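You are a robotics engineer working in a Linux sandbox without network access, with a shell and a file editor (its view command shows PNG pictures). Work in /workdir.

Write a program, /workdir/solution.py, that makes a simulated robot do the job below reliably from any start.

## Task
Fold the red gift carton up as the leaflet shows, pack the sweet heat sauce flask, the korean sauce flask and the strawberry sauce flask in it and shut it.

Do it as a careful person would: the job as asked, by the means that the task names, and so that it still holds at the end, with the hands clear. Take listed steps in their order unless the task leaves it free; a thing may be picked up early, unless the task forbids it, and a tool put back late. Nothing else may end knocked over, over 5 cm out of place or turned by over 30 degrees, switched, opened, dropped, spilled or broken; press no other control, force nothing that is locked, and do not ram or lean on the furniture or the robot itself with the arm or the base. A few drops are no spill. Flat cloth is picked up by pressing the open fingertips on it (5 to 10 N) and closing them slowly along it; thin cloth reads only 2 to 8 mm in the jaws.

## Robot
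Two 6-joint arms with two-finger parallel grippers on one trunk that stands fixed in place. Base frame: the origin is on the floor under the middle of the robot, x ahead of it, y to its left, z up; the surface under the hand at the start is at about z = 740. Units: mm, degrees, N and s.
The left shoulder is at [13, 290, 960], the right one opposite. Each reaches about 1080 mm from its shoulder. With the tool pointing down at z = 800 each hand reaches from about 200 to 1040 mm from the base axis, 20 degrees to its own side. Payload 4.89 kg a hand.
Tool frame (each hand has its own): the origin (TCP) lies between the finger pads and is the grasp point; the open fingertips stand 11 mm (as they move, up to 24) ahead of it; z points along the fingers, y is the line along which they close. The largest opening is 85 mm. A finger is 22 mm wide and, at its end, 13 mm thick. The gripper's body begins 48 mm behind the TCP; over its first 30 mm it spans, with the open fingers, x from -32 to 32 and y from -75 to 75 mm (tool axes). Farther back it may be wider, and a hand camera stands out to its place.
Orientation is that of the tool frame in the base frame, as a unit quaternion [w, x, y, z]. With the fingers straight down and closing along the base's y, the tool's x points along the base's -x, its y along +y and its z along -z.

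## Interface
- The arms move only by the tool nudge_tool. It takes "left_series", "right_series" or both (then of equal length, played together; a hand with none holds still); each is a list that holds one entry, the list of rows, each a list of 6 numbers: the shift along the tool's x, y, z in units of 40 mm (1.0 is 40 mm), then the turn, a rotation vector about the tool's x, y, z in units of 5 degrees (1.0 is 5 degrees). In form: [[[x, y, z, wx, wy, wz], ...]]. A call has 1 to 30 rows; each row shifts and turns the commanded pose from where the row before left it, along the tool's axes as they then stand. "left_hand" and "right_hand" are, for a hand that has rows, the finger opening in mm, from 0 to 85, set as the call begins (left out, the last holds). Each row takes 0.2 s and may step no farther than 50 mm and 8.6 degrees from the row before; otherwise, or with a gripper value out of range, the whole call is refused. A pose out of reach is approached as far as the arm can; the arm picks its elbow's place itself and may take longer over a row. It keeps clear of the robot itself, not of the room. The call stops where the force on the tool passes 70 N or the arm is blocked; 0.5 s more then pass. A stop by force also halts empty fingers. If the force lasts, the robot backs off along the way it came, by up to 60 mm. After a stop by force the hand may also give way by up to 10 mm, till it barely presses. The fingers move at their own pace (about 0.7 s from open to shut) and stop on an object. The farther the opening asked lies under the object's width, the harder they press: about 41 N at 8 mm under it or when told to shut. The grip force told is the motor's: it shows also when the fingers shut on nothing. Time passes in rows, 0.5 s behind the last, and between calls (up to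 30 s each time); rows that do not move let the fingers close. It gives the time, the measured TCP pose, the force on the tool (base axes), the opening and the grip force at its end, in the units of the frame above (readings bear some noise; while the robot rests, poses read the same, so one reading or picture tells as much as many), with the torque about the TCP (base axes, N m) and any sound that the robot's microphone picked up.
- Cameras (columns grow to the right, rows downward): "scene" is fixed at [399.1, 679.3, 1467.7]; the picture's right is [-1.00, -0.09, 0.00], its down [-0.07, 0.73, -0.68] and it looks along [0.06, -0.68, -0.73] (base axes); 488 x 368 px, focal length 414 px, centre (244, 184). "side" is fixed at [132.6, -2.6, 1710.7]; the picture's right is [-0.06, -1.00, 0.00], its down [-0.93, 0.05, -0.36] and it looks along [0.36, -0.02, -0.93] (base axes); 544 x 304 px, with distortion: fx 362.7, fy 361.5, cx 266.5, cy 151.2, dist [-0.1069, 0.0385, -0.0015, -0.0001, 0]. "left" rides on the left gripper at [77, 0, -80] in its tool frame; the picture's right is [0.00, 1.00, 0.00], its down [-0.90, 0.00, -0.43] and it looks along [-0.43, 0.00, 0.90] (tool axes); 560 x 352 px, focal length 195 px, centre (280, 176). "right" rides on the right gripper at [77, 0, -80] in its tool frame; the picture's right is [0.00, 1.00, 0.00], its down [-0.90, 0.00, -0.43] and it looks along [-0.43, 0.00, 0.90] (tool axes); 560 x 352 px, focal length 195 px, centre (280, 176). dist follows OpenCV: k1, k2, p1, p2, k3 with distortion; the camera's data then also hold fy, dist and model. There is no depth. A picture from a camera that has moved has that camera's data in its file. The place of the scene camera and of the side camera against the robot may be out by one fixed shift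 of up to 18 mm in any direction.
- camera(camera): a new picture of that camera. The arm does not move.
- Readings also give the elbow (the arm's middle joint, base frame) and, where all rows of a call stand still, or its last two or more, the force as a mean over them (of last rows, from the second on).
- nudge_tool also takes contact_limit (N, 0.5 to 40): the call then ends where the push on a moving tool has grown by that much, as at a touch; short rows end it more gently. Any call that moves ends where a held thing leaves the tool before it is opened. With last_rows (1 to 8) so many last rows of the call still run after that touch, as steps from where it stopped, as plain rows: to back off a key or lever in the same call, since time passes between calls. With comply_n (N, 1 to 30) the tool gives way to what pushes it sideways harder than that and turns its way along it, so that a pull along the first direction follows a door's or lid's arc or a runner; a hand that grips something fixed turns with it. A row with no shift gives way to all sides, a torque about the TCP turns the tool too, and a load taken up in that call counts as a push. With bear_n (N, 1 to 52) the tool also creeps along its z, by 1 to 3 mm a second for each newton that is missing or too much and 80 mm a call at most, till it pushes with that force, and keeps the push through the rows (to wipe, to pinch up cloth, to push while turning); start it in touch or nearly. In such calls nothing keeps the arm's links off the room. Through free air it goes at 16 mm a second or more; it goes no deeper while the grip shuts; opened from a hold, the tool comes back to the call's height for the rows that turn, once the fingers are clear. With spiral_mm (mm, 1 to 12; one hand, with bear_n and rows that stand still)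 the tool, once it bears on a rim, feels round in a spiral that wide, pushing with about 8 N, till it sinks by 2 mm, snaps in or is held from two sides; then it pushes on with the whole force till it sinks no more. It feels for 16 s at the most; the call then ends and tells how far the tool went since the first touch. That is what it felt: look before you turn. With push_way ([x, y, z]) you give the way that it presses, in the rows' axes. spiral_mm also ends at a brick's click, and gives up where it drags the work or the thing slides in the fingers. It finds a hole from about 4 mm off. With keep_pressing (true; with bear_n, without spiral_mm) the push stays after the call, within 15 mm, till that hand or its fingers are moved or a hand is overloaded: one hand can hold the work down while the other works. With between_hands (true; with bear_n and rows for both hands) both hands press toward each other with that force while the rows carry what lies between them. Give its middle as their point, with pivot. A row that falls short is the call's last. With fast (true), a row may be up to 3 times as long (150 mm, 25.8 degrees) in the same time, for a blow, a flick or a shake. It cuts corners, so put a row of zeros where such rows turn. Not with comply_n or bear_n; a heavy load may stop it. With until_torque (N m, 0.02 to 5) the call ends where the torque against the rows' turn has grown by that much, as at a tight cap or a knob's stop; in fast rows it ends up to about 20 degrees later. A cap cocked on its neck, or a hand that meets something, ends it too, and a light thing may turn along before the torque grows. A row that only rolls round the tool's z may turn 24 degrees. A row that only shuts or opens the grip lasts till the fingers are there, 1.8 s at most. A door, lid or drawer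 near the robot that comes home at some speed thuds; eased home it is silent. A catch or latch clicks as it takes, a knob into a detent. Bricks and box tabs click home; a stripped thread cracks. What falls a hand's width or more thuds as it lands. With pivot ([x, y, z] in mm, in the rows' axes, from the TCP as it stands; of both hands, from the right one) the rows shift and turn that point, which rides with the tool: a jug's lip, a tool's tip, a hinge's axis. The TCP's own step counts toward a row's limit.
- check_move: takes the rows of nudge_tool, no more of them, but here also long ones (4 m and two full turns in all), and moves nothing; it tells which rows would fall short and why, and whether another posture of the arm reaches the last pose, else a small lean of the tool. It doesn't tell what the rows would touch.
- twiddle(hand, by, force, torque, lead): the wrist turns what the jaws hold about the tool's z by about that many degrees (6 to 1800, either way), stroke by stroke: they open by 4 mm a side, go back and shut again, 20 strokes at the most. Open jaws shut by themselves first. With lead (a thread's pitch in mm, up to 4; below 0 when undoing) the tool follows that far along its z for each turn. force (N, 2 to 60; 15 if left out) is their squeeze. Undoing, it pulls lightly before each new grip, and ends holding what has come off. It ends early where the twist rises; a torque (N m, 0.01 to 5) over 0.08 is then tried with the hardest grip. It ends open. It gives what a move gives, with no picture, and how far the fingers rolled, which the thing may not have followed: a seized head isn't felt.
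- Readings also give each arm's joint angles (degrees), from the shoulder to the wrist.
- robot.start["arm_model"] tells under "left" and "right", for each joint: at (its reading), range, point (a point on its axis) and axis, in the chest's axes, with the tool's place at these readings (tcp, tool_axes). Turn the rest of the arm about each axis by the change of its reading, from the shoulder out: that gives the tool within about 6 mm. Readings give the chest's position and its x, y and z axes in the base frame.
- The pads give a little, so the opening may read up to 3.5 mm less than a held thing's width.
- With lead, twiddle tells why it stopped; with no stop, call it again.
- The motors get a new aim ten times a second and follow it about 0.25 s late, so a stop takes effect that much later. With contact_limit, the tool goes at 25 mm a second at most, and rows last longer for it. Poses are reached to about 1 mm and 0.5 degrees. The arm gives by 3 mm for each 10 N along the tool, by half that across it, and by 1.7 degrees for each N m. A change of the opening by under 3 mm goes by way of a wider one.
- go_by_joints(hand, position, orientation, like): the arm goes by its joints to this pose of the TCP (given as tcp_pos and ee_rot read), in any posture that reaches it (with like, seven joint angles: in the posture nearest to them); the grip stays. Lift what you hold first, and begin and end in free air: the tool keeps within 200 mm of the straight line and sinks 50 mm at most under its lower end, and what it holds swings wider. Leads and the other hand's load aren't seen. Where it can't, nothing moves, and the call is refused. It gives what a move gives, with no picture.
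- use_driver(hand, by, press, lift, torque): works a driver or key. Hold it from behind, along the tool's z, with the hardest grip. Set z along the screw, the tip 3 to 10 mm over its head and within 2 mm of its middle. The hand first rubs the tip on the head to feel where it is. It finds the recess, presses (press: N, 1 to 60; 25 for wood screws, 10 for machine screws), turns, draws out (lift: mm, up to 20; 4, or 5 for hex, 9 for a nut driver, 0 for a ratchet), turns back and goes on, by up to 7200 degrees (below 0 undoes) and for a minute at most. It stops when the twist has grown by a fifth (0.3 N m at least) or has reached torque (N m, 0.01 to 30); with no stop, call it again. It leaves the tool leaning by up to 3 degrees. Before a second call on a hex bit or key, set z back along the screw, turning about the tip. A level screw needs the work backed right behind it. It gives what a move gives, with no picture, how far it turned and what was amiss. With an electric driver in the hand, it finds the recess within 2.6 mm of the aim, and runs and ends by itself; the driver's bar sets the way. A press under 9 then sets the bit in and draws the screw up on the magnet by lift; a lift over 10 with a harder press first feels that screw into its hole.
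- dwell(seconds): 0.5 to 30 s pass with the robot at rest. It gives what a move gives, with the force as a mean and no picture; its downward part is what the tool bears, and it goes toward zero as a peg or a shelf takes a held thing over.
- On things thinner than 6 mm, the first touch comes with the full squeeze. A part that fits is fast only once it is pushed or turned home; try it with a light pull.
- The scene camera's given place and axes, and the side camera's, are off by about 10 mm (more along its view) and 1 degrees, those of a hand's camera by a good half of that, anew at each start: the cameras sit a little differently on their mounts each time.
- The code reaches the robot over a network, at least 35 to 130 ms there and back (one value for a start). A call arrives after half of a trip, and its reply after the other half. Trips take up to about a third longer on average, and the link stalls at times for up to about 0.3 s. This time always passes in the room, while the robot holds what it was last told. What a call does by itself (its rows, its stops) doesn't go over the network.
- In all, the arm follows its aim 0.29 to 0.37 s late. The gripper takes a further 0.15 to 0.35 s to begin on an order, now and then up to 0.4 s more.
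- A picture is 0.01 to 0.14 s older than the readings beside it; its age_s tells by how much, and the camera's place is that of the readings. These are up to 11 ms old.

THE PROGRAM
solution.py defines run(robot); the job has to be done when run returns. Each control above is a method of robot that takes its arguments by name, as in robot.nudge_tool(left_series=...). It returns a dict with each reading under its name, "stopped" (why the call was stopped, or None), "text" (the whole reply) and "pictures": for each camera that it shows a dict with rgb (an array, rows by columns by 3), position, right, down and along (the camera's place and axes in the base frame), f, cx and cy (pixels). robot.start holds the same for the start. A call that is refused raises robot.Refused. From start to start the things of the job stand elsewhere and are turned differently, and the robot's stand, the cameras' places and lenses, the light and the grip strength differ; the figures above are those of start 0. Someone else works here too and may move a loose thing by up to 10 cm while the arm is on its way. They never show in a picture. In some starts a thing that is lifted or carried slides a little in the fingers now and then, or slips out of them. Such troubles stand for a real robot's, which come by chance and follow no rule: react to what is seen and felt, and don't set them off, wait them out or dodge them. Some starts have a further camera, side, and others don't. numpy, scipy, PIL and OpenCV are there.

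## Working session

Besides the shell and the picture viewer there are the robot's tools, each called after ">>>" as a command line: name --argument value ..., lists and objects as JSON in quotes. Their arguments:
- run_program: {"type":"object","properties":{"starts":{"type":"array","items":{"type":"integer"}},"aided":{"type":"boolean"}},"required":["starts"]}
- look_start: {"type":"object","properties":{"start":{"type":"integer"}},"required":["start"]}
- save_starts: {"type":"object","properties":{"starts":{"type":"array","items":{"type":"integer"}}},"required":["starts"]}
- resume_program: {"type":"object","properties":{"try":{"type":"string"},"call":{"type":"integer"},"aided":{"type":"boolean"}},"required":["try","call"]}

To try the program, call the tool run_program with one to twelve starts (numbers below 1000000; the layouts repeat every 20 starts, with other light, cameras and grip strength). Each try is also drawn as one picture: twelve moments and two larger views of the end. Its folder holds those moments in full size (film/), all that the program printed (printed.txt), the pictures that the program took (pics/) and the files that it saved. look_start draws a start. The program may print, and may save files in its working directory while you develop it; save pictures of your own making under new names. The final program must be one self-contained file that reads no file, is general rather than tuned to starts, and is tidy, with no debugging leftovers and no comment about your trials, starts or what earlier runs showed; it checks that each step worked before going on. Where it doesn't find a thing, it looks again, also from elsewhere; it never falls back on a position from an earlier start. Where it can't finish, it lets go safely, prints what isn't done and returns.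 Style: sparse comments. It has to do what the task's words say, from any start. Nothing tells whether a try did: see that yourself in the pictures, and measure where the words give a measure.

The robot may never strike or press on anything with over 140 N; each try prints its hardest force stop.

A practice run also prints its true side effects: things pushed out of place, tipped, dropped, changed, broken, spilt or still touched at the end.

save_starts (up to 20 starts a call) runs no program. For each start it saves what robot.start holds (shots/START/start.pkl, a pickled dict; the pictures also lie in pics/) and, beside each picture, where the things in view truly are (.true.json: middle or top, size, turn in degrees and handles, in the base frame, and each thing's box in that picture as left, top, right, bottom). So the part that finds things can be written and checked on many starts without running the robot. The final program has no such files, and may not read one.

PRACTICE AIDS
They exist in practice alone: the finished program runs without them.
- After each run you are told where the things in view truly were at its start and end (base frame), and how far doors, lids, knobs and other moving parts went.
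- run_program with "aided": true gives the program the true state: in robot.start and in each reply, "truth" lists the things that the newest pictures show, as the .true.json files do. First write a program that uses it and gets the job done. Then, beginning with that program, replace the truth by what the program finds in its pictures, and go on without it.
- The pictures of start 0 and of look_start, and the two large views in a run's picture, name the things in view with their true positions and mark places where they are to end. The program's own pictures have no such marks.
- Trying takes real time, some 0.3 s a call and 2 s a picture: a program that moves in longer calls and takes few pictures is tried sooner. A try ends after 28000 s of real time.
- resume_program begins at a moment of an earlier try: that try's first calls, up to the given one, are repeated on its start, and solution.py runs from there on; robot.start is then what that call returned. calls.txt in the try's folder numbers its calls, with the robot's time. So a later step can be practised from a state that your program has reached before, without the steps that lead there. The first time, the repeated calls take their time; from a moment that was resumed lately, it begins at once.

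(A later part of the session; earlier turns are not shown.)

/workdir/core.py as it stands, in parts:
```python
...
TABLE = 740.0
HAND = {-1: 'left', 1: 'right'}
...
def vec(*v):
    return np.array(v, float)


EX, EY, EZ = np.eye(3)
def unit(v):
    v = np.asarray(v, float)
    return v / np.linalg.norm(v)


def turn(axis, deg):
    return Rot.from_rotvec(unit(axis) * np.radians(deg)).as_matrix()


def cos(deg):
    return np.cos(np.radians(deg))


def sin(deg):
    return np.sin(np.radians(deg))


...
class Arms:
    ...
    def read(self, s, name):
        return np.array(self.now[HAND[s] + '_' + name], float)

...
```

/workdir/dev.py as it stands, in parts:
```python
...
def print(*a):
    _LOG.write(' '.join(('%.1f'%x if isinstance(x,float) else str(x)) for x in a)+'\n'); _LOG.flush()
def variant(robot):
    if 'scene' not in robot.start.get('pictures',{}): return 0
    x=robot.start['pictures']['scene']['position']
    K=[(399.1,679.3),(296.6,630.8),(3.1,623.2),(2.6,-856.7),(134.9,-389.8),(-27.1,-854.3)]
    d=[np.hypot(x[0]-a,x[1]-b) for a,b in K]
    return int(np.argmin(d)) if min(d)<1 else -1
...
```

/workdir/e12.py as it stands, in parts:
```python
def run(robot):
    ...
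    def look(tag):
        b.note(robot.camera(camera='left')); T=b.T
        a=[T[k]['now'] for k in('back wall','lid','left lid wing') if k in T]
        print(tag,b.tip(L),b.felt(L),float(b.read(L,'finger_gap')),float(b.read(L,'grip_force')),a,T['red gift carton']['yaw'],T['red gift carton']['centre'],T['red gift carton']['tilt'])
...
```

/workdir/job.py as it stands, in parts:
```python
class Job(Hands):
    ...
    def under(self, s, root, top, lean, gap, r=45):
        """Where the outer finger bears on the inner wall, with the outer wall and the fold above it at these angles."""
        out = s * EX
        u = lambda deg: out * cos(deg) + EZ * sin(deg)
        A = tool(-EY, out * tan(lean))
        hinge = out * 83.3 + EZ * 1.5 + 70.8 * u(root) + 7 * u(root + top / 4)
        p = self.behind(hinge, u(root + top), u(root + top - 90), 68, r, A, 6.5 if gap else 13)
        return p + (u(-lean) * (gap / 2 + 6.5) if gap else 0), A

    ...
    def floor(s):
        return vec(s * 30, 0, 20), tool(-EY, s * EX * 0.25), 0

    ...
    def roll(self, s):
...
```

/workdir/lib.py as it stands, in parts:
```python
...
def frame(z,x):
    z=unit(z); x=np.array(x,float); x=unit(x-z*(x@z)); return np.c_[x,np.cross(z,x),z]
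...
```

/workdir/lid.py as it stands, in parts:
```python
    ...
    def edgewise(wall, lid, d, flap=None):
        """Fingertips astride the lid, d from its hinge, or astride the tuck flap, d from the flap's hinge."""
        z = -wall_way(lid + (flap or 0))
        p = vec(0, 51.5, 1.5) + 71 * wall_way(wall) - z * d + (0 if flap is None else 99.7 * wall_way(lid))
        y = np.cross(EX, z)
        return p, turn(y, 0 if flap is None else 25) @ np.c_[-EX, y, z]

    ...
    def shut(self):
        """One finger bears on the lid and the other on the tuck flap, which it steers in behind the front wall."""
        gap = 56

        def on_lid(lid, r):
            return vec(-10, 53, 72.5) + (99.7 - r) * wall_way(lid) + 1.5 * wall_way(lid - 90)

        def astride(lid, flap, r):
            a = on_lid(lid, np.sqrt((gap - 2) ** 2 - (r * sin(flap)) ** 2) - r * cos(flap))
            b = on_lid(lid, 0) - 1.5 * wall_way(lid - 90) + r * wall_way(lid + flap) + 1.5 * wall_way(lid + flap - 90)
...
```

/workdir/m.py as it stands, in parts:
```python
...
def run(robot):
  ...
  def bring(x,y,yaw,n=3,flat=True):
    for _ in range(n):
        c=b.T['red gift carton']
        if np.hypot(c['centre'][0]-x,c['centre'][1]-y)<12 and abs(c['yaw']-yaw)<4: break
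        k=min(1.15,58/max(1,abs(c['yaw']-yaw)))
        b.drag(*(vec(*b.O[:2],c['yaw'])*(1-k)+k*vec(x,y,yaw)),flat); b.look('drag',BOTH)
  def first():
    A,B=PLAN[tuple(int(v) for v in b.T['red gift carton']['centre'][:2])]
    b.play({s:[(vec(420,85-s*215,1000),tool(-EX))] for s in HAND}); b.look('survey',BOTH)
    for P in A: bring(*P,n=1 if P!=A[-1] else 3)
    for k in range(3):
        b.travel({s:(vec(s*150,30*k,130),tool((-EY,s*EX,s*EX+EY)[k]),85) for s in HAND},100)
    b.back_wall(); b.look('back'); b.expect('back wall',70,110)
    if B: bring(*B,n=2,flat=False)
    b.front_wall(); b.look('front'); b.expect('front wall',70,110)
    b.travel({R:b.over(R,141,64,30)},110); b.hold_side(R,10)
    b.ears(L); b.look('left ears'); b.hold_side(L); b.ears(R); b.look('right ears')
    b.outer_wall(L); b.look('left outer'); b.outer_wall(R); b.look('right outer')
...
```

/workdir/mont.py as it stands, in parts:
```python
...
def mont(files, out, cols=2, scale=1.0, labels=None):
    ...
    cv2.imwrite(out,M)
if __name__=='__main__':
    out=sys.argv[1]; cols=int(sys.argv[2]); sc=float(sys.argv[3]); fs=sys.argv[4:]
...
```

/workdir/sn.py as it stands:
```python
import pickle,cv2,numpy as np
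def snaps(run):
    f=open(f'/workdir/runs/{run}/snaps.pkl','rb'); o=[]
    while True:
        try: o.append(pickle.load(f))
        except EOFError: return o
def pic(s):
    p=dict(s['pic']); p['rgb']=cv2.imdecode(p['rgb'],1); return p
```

View /workdir/v/a.png

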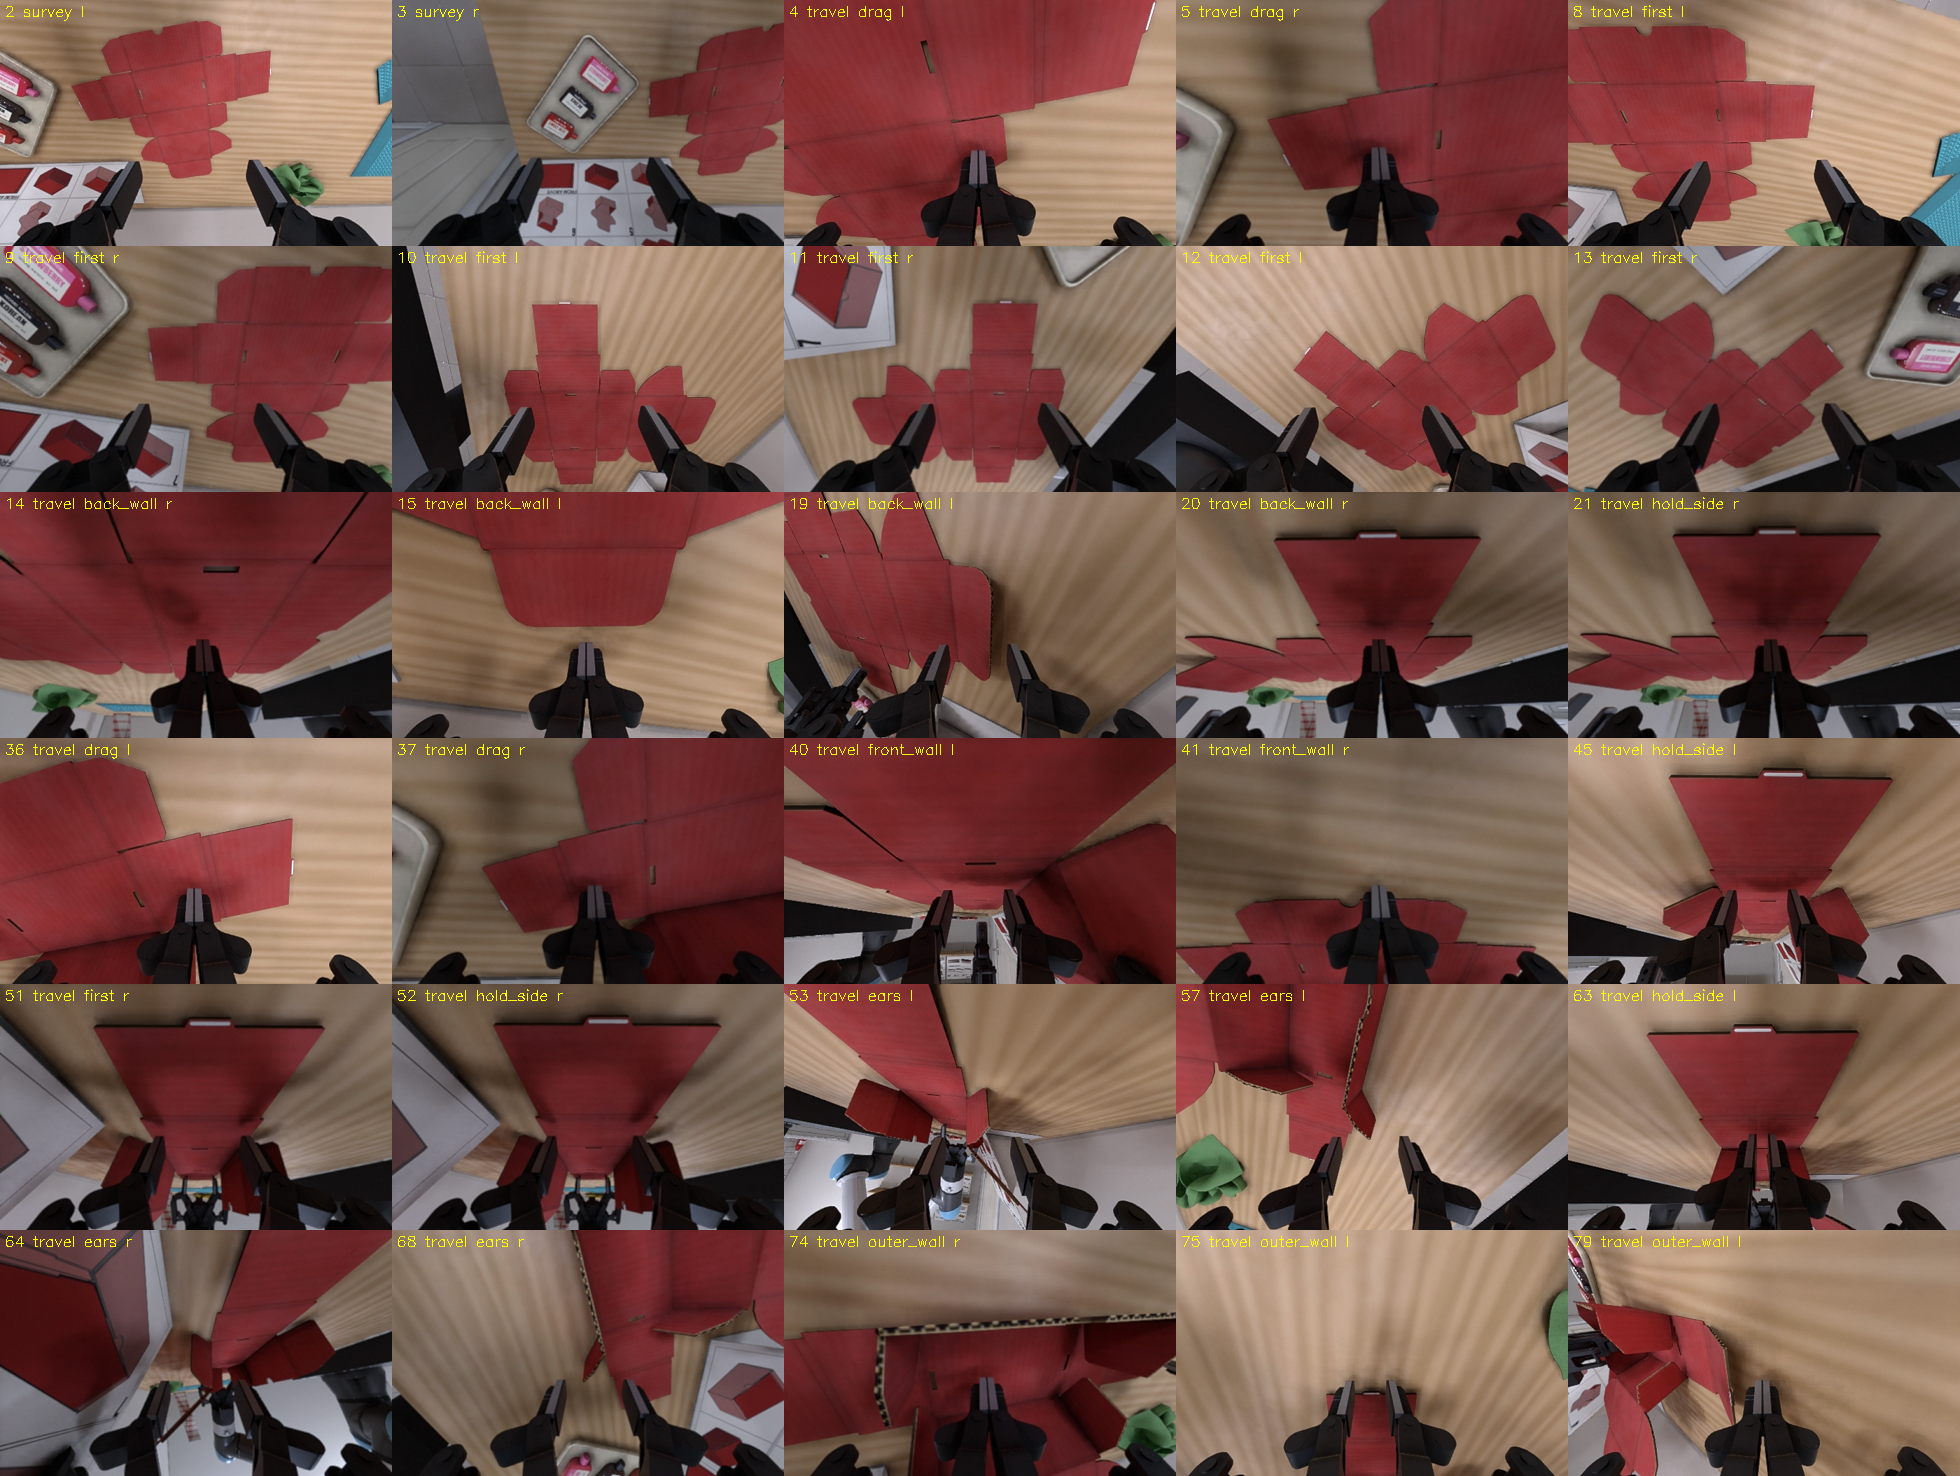

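View /workdir/v/b.png

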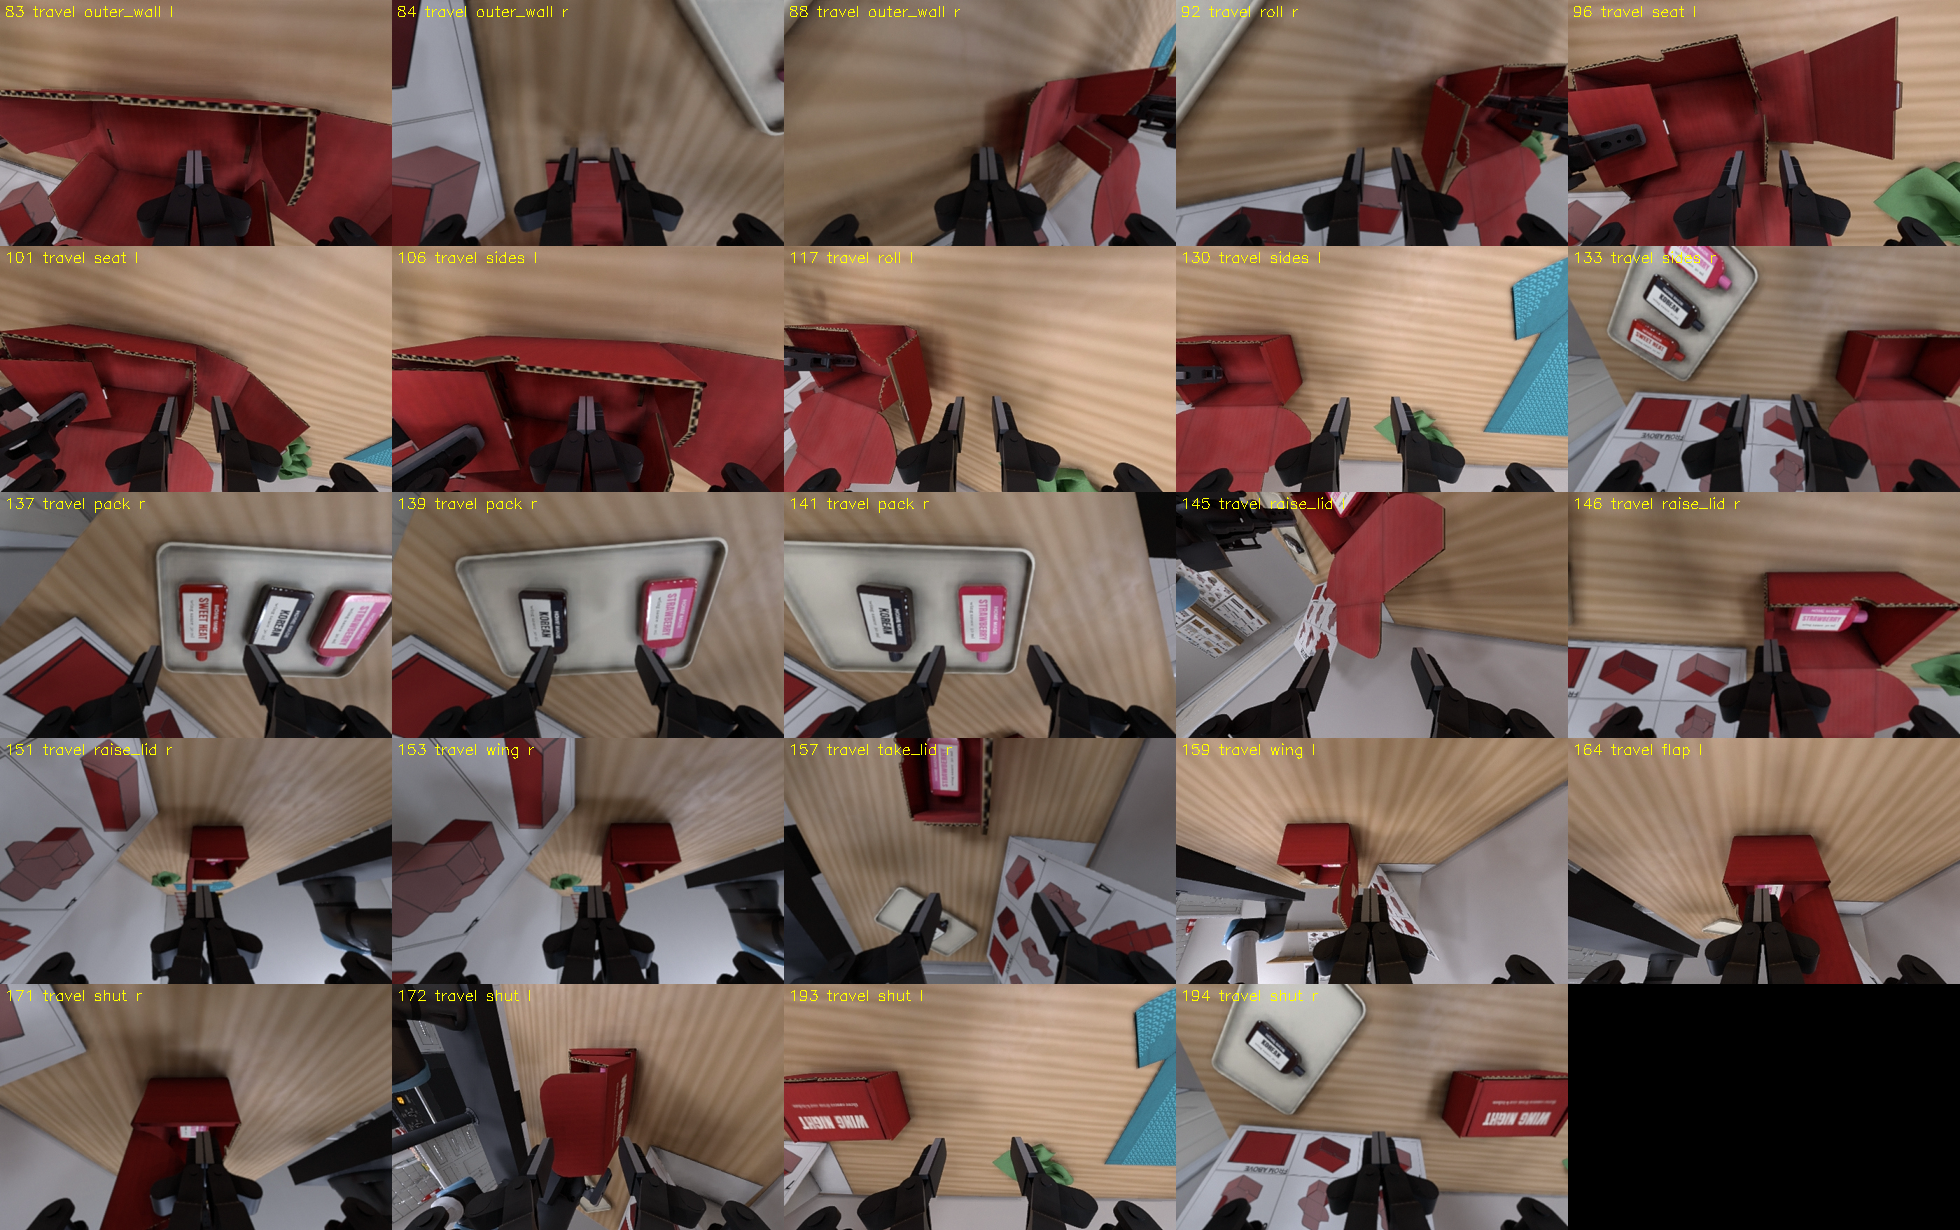

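```bash
cd /workdir; cat > eyes.py <<'E'


def arc(x, y, r, a, b):
    return [(x + r * cos(t), y + r * sin(t)) for t in np.linspace(a, b, 7)]


def whole(half):
    return half + [(-x, y) for x, y in half[::-1]]


def blank():
    """The flat carton's panels: name, parent, a point of the crease, the way the panel runs from it, outline."""
    panels = [('floor', None, (0, 0), (0, 1), whole([(83.3, -51.5), (83.3, 51.5)])),
              ('front', 'floor', (0, -51.5), (0, -1), whole(arc(0, -122.5, 11, 90, 0) + [(80, -122.5), (80, -51.5)])),
              ('back', 'floor', (0, 51.5), (0, 1), whole([(80, 51.5), (80, 122.5)])),
              ('lid', 'back', (0, 122.5), (0, 1), whole([(72, 122.5), (72, 222.2)])),
              ('flap', 'lid', (0, 222.2), (0, 1), whole([(66.5, 222.2)] + arc(46.5, 267, 20, 0, 90)))]
    ear = [(80, 54), (127, 54), (127, 105), (101, 120.5), (80, 120.5)]
    wing = [(72, 124), (85, 128), (100, 137), (115, 149.5), (134, 168), (134, 193), (72, 215)]
    for s, side in HAND.items():
        for name, parent, x, outline in (
                ('front ear', 'front', 80, [(u, -v) for u, v in ear]), ('back ear', 'back', 80, ear), ('wing', 'lid', 72, wing),
                ('outer', 'floor', 83.3, [(83.3, -52.5), (154.1, -52.5), (154.1, 52.5), (83.3, 52.5)]),
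                ('top', side + ' outer', 154.1, [(154.1, -49), (161.1, -49), (161.1, 49), (154.1, 49)]),
                ('inner', side + ' top', 161.1, [(161.1, -48.7), (229.5, -46), (229.5, 46), (161.1, 48.7)])):
            panels.append((side + ' ' + name, parent, (s * x, 0), (s, 0), [(s * u, v) for u, v in outline]))
    return panels


class Shape:
    """The carton's state is x, y, yaw and then the angle of each crease."""

    def __init__(self):
        names, parents, points, ways, outlines = zip(*blank())
        self.index = {name: k + 2 for k, name in enumerate(names) if k}
        self.parents = [name and names.index(name) for name in parents]
        self.points = np.c_[points, np.full(len(names), 1.5)]
        self.hinges = np.cross(np.c_[ways, np.zeros(len(names))], EZ)
        self.carries = np.eye(len(names))
        rim = []
        for k, outline in enumerate(outlines):
            if k:
                self.carries[k] += self.carries[self.parents[k]]
            corners = np.c_[outline, np.full(len(outline), 1.5)]
            ahead = np.roll(corners, -1, 0)
            sense = np.sign(np.cross(corners, ahead)[:, 2].sum())
            for a, b in zip(corners, ahead):
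                n = max(1, round(np.linalg.norm(b - a) / 5))
                rim += [np.r_[a + (b - a) * i / n, unit(b - a), sense * np.cross(unit(b - a), EZ), k, i] for i in range(n)]
        rim = np.array(rim)
        self.rim, self.along, self.out = rim[:, :3], rim[:, 3:6], rim[:, 6:9]
        self.panel, self.straight = rim[:, 9].astype(int), rim[:, 10] > 0

    def fold(self, q):
        """Each panel's turn and shift from the flat blank to the base frame."""
        turns = Rot.from_rotvec(self.hinges * np.radians(q[2:, None])).as_matrix()
        A, b = [turn(EZ, q[2])], [vec(q[0], q[1], TABLE)]
        for k, j in list(enumerate(self.parents))[1:]:
            b.append(b[j] + A[j] @ (self.points[k] - turns[k] @ self.points[k]))
            A.append(A[j] @ turns[k])
        return np.array(A), np.array(b)

    def inside(self, q, inset=5):
        A, b = self.fold(q)
        return (each(A[self.panel], self.rim - self.out * inset) + b[self.panel])[self.straight]


def each(A, v):
    return np.einsum('nij,nj->ni', A, v)


def sample(image, uv):
    uv = (uv - 0.5).astype(np.float32)
    return cv2.remap(image, uv[..., 0], uv[..., 1], cv2.INTER_LINEAR, borderValue=0)


def morph(mask, how, size):
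    return cv2.morphologyEx(mask.astype(np.uint8), how, np.ones((size, size), np.uint8)) > 0


class View:
    """A hand camera's picture. mount corrects the camera's given place and axes, wood is the table's hue in it."""

    def __init__(self, s, picture, mount, wood):
        self.s, self.picture, self.mount = s, picture, mount
        self.f, self.middle = picture['f'], vec(picture['cx'], picture['cy'])
        self.rgb = cv2.GaussianBlur(picture['rgb'].astype(np.float32), (0, 0), 0.6)
        self.hue = -np.diff(np.log(self.rgb + 6), axis=2)
        self.size = self.rgb.shape[1::-1]
        tint = self.hue - wood
        self.red = morph(tint[..., 0] > 0.36, cv2.MORPH_OPEN, 2)
        self.wood = (abs(tint[..., 0] - 0.04) < 0.14) & (abs(tint[..., 1] - 0.03) < 0.13) & (self.rgb[..., 0] > 40)
        dark = (self.rgb[..., 0] < 48) & ~self.red
        self.open = morph(np.pad(~morph(dark, cv2.MORPH_OPEN, 6)[1:-1, 1:-1], 1), cv2.MORPH_ERODE, 11)
        self.contrast = self.rgb[..., 0] - self.rgb[..., 1] * np.exp(wood[0] + 0.1)

    def place(self):
        axes = np.array([self.picture[k] for k in ('right', 'down', 'along')], float)
        return self.picture['position'] + self.mount[:3] @ axes, Rot.from_rotvec(np.radians(-self.mount[3:])).as_matrix() @ axes

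    def pixels(self, points):
        """Where points lie in the picture, and in the camera's own frame."""
        origin, axes = self.place()
        c = (points - origin) @ axes.T
        return self.middle + self.f * c[..., :2] / np.maximum(c[..., 2:], 1), c

    def lookup(self, image, points):
        uv, c = self.pixels(points)
        u, v = np.moveaxis(np.floor(uv).astype(int), -1, 0)
        seen = (c[..., 2] > 10) & (u >= 0) & (u < self.size[0]) & (v >= 0) & (v < self.size[1])
        return image[v * seen, u * seen] * seen

    def cast(self, uv, height):
        origin, axes = self.place()
        rays = np.c_[(uv - self.middle) / self.f, np.ones(len(uv))] @ axes
        return origin + rays * (TABLE + height - origin[2]) / rays[:, 2:]


class Eyes:
    """Fits the folded carton's outline to the edges of the red in the hand cameras' pictures."""

    def __init__(self):
        self.shape = Shape()
        self.mounts = np.zeros((2, 6))
        self.wood = {}

    def view(self, s, picture):
        if s not in self.wood:
            view = View(s, picture, self.mounts[int(s > 0)], vec(0.22, 0.24))
            u, v = np.moveaxis(view.hue, -1, 0)
            like = (u > 0.06) & (u < 0.5) & (v > 0.1) & (v < 0.5) & (view.rgb[..., 0] > 55)
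            self.wood[s] = np.median(view.hue[like], axis=0) if like.any() else vec(0.22, 0.24)
        return View(s, picture, self.mounts[int(s > 0)], self.wood[s])

    def outline(self, view, A, b):
        """The carton's faces as the camera sees them: their rims' points and pixels, and the area that they cover."""
        shape = self.shape
        facing = np.sign(((view.place()[0] - b) * A[:, :, 2]).sum(1) - 1.5)
        P = each(A[shape.panel], shape.rim + np.outer(facing[shape.panel] * 1.5, EZ)) + b[shape.panel]
        uv, c = view.pixels(P)
        cover = np.zeros(view.size[::-1], np.uint8)
        for k in range(len(A)):
            corners = uv[(shape.panel == k) & (c[:, 2] > 12)]
            if len(corners) > 2:
                cv2.fillPoly(cover, [np.round((corners - 0.5) * 8).astype(np.int32)], 1, shift=3)
        return P, uv, c, cover

    def edges(self, view, q, span):
        """For points of the outline: how far the red's edge lies off, its slopes by state and mount, its spread."""
        shape = self.shape
        A, b = shape.fold(q)
        P, uv, c, cover = self.outline(view, A, b)
        along, out = (view.pixels(P + each(A[shape.panel], d) * 0.5)[0] - uv for d in (shape.along, shape.out))
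        n = along[:, ::-1] * (1, -1) / (np.linalg.norm(along, axis=1, keepdims=True) + 1e-9)
        n *= np.sign((n * out).sum(1, keepdims=True))
        scale = view.f / np.maximum(c[:, 2], 1)
        probes = uv[:, None] + n[:, None] * np.stack([scale * 0 + 2, scale + 3, 3 * scale + 4], 1)[..., None]
        use = shape.straight & (c[:, 2] > 25) & (abs(uv - view.middle) < view.middle - 4).all(1)
        use &= (sample(cover, probes) == 0).all(1) & (sample(cover, (uv - 3 * n)[None])[0] > 0)
        use &= sample(view.open.astype(np.uint8), uv[None])[0] > 0
        if not use.any():
            return np.zeros(0), np.zeros((0, len(q) + 6)), np.zeros(0), np.zeros(0, int)
        P, uv, c, n, scale, panel = P[use], uv[use], c[use], n[use], scale[use], shape.panel[use]

        far = int(min(60, span * scale.max() + 2))
        t = np.arange(-far - 4, far + 5)
        line = uv[:, None] + n[:, None] * t[:, None]
        red, level, clear = (sample(image.astype(np.float32), line) for image in (view.red, view.contrast, view.open))
        step = sum(red[:, 4 - i:len(t) - 4 - i] - red[:, 4 + i:len(t) - 4 + i] for i in (1, 2, 3, 4)) / 4
        step *= (clear[:, 4:-4] > 0.5) & (abs(t[4:-4]) <= span * scale[:, None] + 2)
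        best = np.argmax(step - 0.2 * abs(t[4:-4]) / far, 1)
        rows = np.arange(len(uv))[:, None]
        near = best[:, None] + np.arange(1, 8)
        drop = np.maximum(level[rows, near - 1] - level[rows, near + 1], 0) ** 2 + 1e-6
        off = np.where(step[rows[:, 0], best] > 0.6, (drop * t[near]).sum(1) / drop.sum(1), np.inf)

        by_camera = scale[:, None] * np.c_[n, -(n * c[:, :2]).sum(1) / c[:, 2]]
        by_place = by_camera @ view.place()[1]
        axes, points = each(A, shape.hinges), each(A, shape.points) + b
        axes[0] = EZ
        by_crease = (np.cross(axes, P[:, None] - points) * by_place[:, None]).sum(2) * shape.carries[panel]
        slopes = np.c_[by_place[:, :2], np.radians(by_crease), -by_camera, np.radians(np.cross(by_camera, c))]
        return off, slopes, np.hypot(0.6, 0.5 * scale), panel

    def fit(self, views, guess, doubt, spans=(9, 6, 4, 2.5, 1.5, 1.5), calibrate=False):
        """The likeliest state, the doubt that is left, and for each outline point its panel and whether it matches."""
        q, size = guess.copy(), len(guess)
        prior = np.r_[doubt, np.tile((6, 6, 6, 0.7, 0.7, 0.7), 2) if calibrate else np.full(12, 1e-4)] ** -2.0
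        for span in spans:
            H, g = np.diag(prior), prior * np.r_[guess - q, -self.mounts.ravel() * calibrate]
            panels, hits = [], []
            for view in views:
                off, slopes, spread, panel = self.edges(view, q, span)
                hits.append(abs(off) < 3.5 * spread)
                panels.append(panel)
                found = np.isfinite(off)
                off, slopes, spread = off[found], slopes[found], spread[found]
                w = 1 / (1 + (off / spread / max(1.5, span)) ** 2) ** 2 / (2.5 * spread) ** 2
                part = np.r_[:size, size + 6 * (view.s > 0) + np.arange(6)]
                H[np.ix_(part, part)] += slopes.T @ (slopes * w[:, None])
                g[part] += slopes.T @ (w * off)
            change = np.linalg.solve(H, g)
            q += change[:size]
            self.mounts += change[size:].reshape(2, 6) * calibrate
        return q, np.sqrt(np.diag(np.linalg.inv(H)))[:size], np.concatenate(panels), np.concatenate(hits)

    def search(self, views, q, far, yaws, pitch):
        """The place within far of the state's own where most of the carton falls on red."""
        ticks = np.arange(-far, far + 1, pitch)
        shifts = np.stack(np.meshgrid(ticks, ticks, [0]), -1).reshape(-1, 1, 3)
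        best = -np.inf, q
        for yaw in yaws:
            turned = q + np.eye(len(q))[2] * yaw
            points = self.shape.inside(turned)[::7] + shifts
            score = sum(view.lookup(view.red * 1 - view.wood, points).sum(1) for view in views)
            if score.max() > best[0]:
                turned[:2] += shifts[score.argmax(), 0, :2]
                best = score.max(), turned
        return best[1]
E
cat > vt.py <<'E'
exec(open('/workdir/core.py').read()); exec(open('/workdir/eyes.py').read())
import time,sys,pickle,json,glob
from sn import *; from mont import mont
np.set_printoptions(precision=1,suppress=True,linewidth=220)
SIDE={'left':L,'right':R}
NAMES={'front':'front wall','back':'back wall','lid':'lid','flap':'tuck flap'}
for h in SIDE:
    for a,b in {'front ear':'front ear','back ear':'back ear','wing':'lid wing','outer':'outer wall','top':'wall top','inner':'inner wall'}.items(): NAMES[h+' '+a]=h+' '+b
def true_q(E,S,i):
    q=np.zeros(19)
    for s in S[:i+1]:
        for t in s['truth'] or []:
            if t['name']=='red gift carton': q[:3]=*t['centre'][:2],t['yaw']
    for a,b in NAMES.items(): q[E.shape.index[a]]=S[i]['known'].get(b) or 0
    return q
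def draw(E,v,q,span=1.5,k=2):
    im=cv2.resize(v.picture['rgb'][:,:,::-1],None,fx=k,fy=k,interpolation=cv2.INTER_CUBIC); im=np.clip(im*1.3,0,255).astype(np.uint8)
    P,uv,c,cover=E.outline(v,*E.shape.fold(q))
    for p,z in zip(uv,c[:,2]):
        if z>12 and abs(p).max()<2000: cv2.circle(im,tuple(int(x) for x in (p*k-.5)*8),8,(255,255,0),-1,cv2.LINE_AA,3)
    return im
def calib(run,S=None):
    S=S or snaps(run); E=Eyes()
    sv=[E.view(SIDE[s['cam']],pic(s)) for s in S if s['tag']=='survey']
    t=time.time(); q=np.zeros(19); q[:2]=500,200
    q=E.search(sv,q,280,range(-180,180,6),14); t1=time.time()-t
    q=E.fit(sv,q,np.r_[20,20,6,np.full(16,.01)],(20,14,9,6,4,2.5,1.5),True)[0]
    i=[i for i,s in enumerate(S) if s['tag']=='survey'][0]
    print(run,'survey',q[:3],true_q(E,S,i)[:3],'%.1fs'%t1,E.mounts.ravel(),E.wood[L]*100,E.wood[R]*100)
    I=[i for i,s in enumerate(S) if s['tag']=='travel first'][:6]
    V=[E.view(SIDE[S[i]['cam']],pic(S[i])) for i in I]; tq=true_q(E,S,I[0]); t=time.time()
    q,sd,pan,hit=E.fit(V,tq+np.r_[3,-3,1,np.zeros(16)],np.r_[20,20,6,np.full(16,.01)],(14,9,6,4,2.5,1.5,1.5,1.5),True)
    print('   calib',q[:3],tq[:3],sd[:3]*10,E.mounts.ravel(),'%.2f %d %.1fs'%(hit.mean(),len(hit),time.time()-t),[round(float(np.median(abs(E.edges(v,q,1.5)[0]))),2) for v in V])
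    return E,S,V,q
if __name__=='__main__':
    for run in sys.argv[1:]: E,S,V,q=calib(run)
    mont([draw(E,v,q) for v in V[:4]],'v/a.png',2,1)
E
python3 vt.py 042_start21 042_start33 042_start38 043_start38 043_start27 044_start27
```

```text
042_start21 survey [325.3 331.4 -74.8] [325. 329. -74.] 3.8s [-0.5  1.6  1.8  0.   0.2 -0.5 -0.  -0.4 -5.8  0.2 -0.   0.2] [16.1 20.6] [19.9 21.9]Traceback (most recent call last):
  File "/workdir/vt.py", line 36, in <module>
    for run in sys.argv[1:]: E,S,V,q=calib(run)
                                     ~~~~~^^^^^
  File "/workdir/vt.py", line 31, in calib
    V=[E.view(SIDE[S[i]['cam']],pic(S[i])) for i in I]; tq=true_q(E,S,I[0]); t=time.time()
                                                                      ~^^^
IndexError: list index out of range
```

```bash
cd /workdir; python3 - <<'E'
from sn import *
import glob,os
for d in sorted(glob.glob('runs/04[1-4]*')):
    if os.path.exists(d+'/snaps.pkl'):
        S=snaps(d[5:]); print(d,len(S),sum(s['tag']=='travel first' for s in S),S[-1]['tag'])
E
python3 vt.py 044_start21 044_start38 044_start27
```

```text
runs/041_start21 160 0 wings
runs/041_start27 121 0 again
runs/041_start33 133 0 again
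runs/041_start38 121 0 again
runs/042_start21 52 0 front
runs/042_start27 136 0 again
runs/042_start33 203 0 shut
runs/042_start38 190 0 shut
runs/043_start21 126 7 again
runs/043_start27 126 7 again
runs/043_start33 156 7 again
runs/043_start38 190 7 shut
runs/044_start20 2 0 start
runs/044_start21 52 6 front
runs/044_start27 198 7 shut
runs/044_start38 52 6 front
044_start21 survey [325.4 331.2 -74.8] [325. 329. -74.] 3.8s [-0.6  1.6  1.8  0.   0.2 -0.5  0.1 -0.6 -5.7  0.2 -0.   0.2] [16.1 20.6] [19.9 21.9]
   calib [426.  268.3 -74.9] [426. 268. -75.] [1.5 1.9 0.6] [-3.   2.7  1.2  0.3  0.6 -0.9 -3.4  3.5 -5.4  0.3  0.1 -0.2] 0.99 1334 0.2s [0.32, 0.33, 0.22, 0.29, 0.27, 0.32]
044_start38 survey [573.7 227.9 -62.9] [575. 229. -63.] 3.5s [-1.   1.2 -2.3 -0.5 -0.5 -0.1  1.   1.9 -4.8 -0.2  0.4  0. ] [21.3 23.8] [20.  23.8]
   calib [531.8 244.4 -85.1] [532. 244. -85.] [1.4 1.5 0.6] [ 1.7  2.2 -0.3 -0.5 -0.7 -0.1  2.1  3.4 -4.2 -0.1  0.5  0.1] 0.99 1355 0.2s [0.26, 0.27, 0.29, 0.28, 0.36, 0.32]
044_start27 survey [405.7 249.  -80.8] [403. 247. -81.] 3.4s [ 1.8 -3.7  5.3  0.5  0.6  0.4 -2.5  1.4  1.8 -0.  -0.4 -0.1] [18.  19.1] [16.2 17.8]
   calib [414.5 242.  -77.3] [415. 241. -77.] [1.4 1.6 0.6] [ 1.2 -4.9  4.2  0.7  0.4  0.9 -5.8 -3.1  2.7  0.2 -0.1  0.4] 0.99 1390 0.2s [0.25, 0.29, 0.3, 0.3, 0.26, 0.23]
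```

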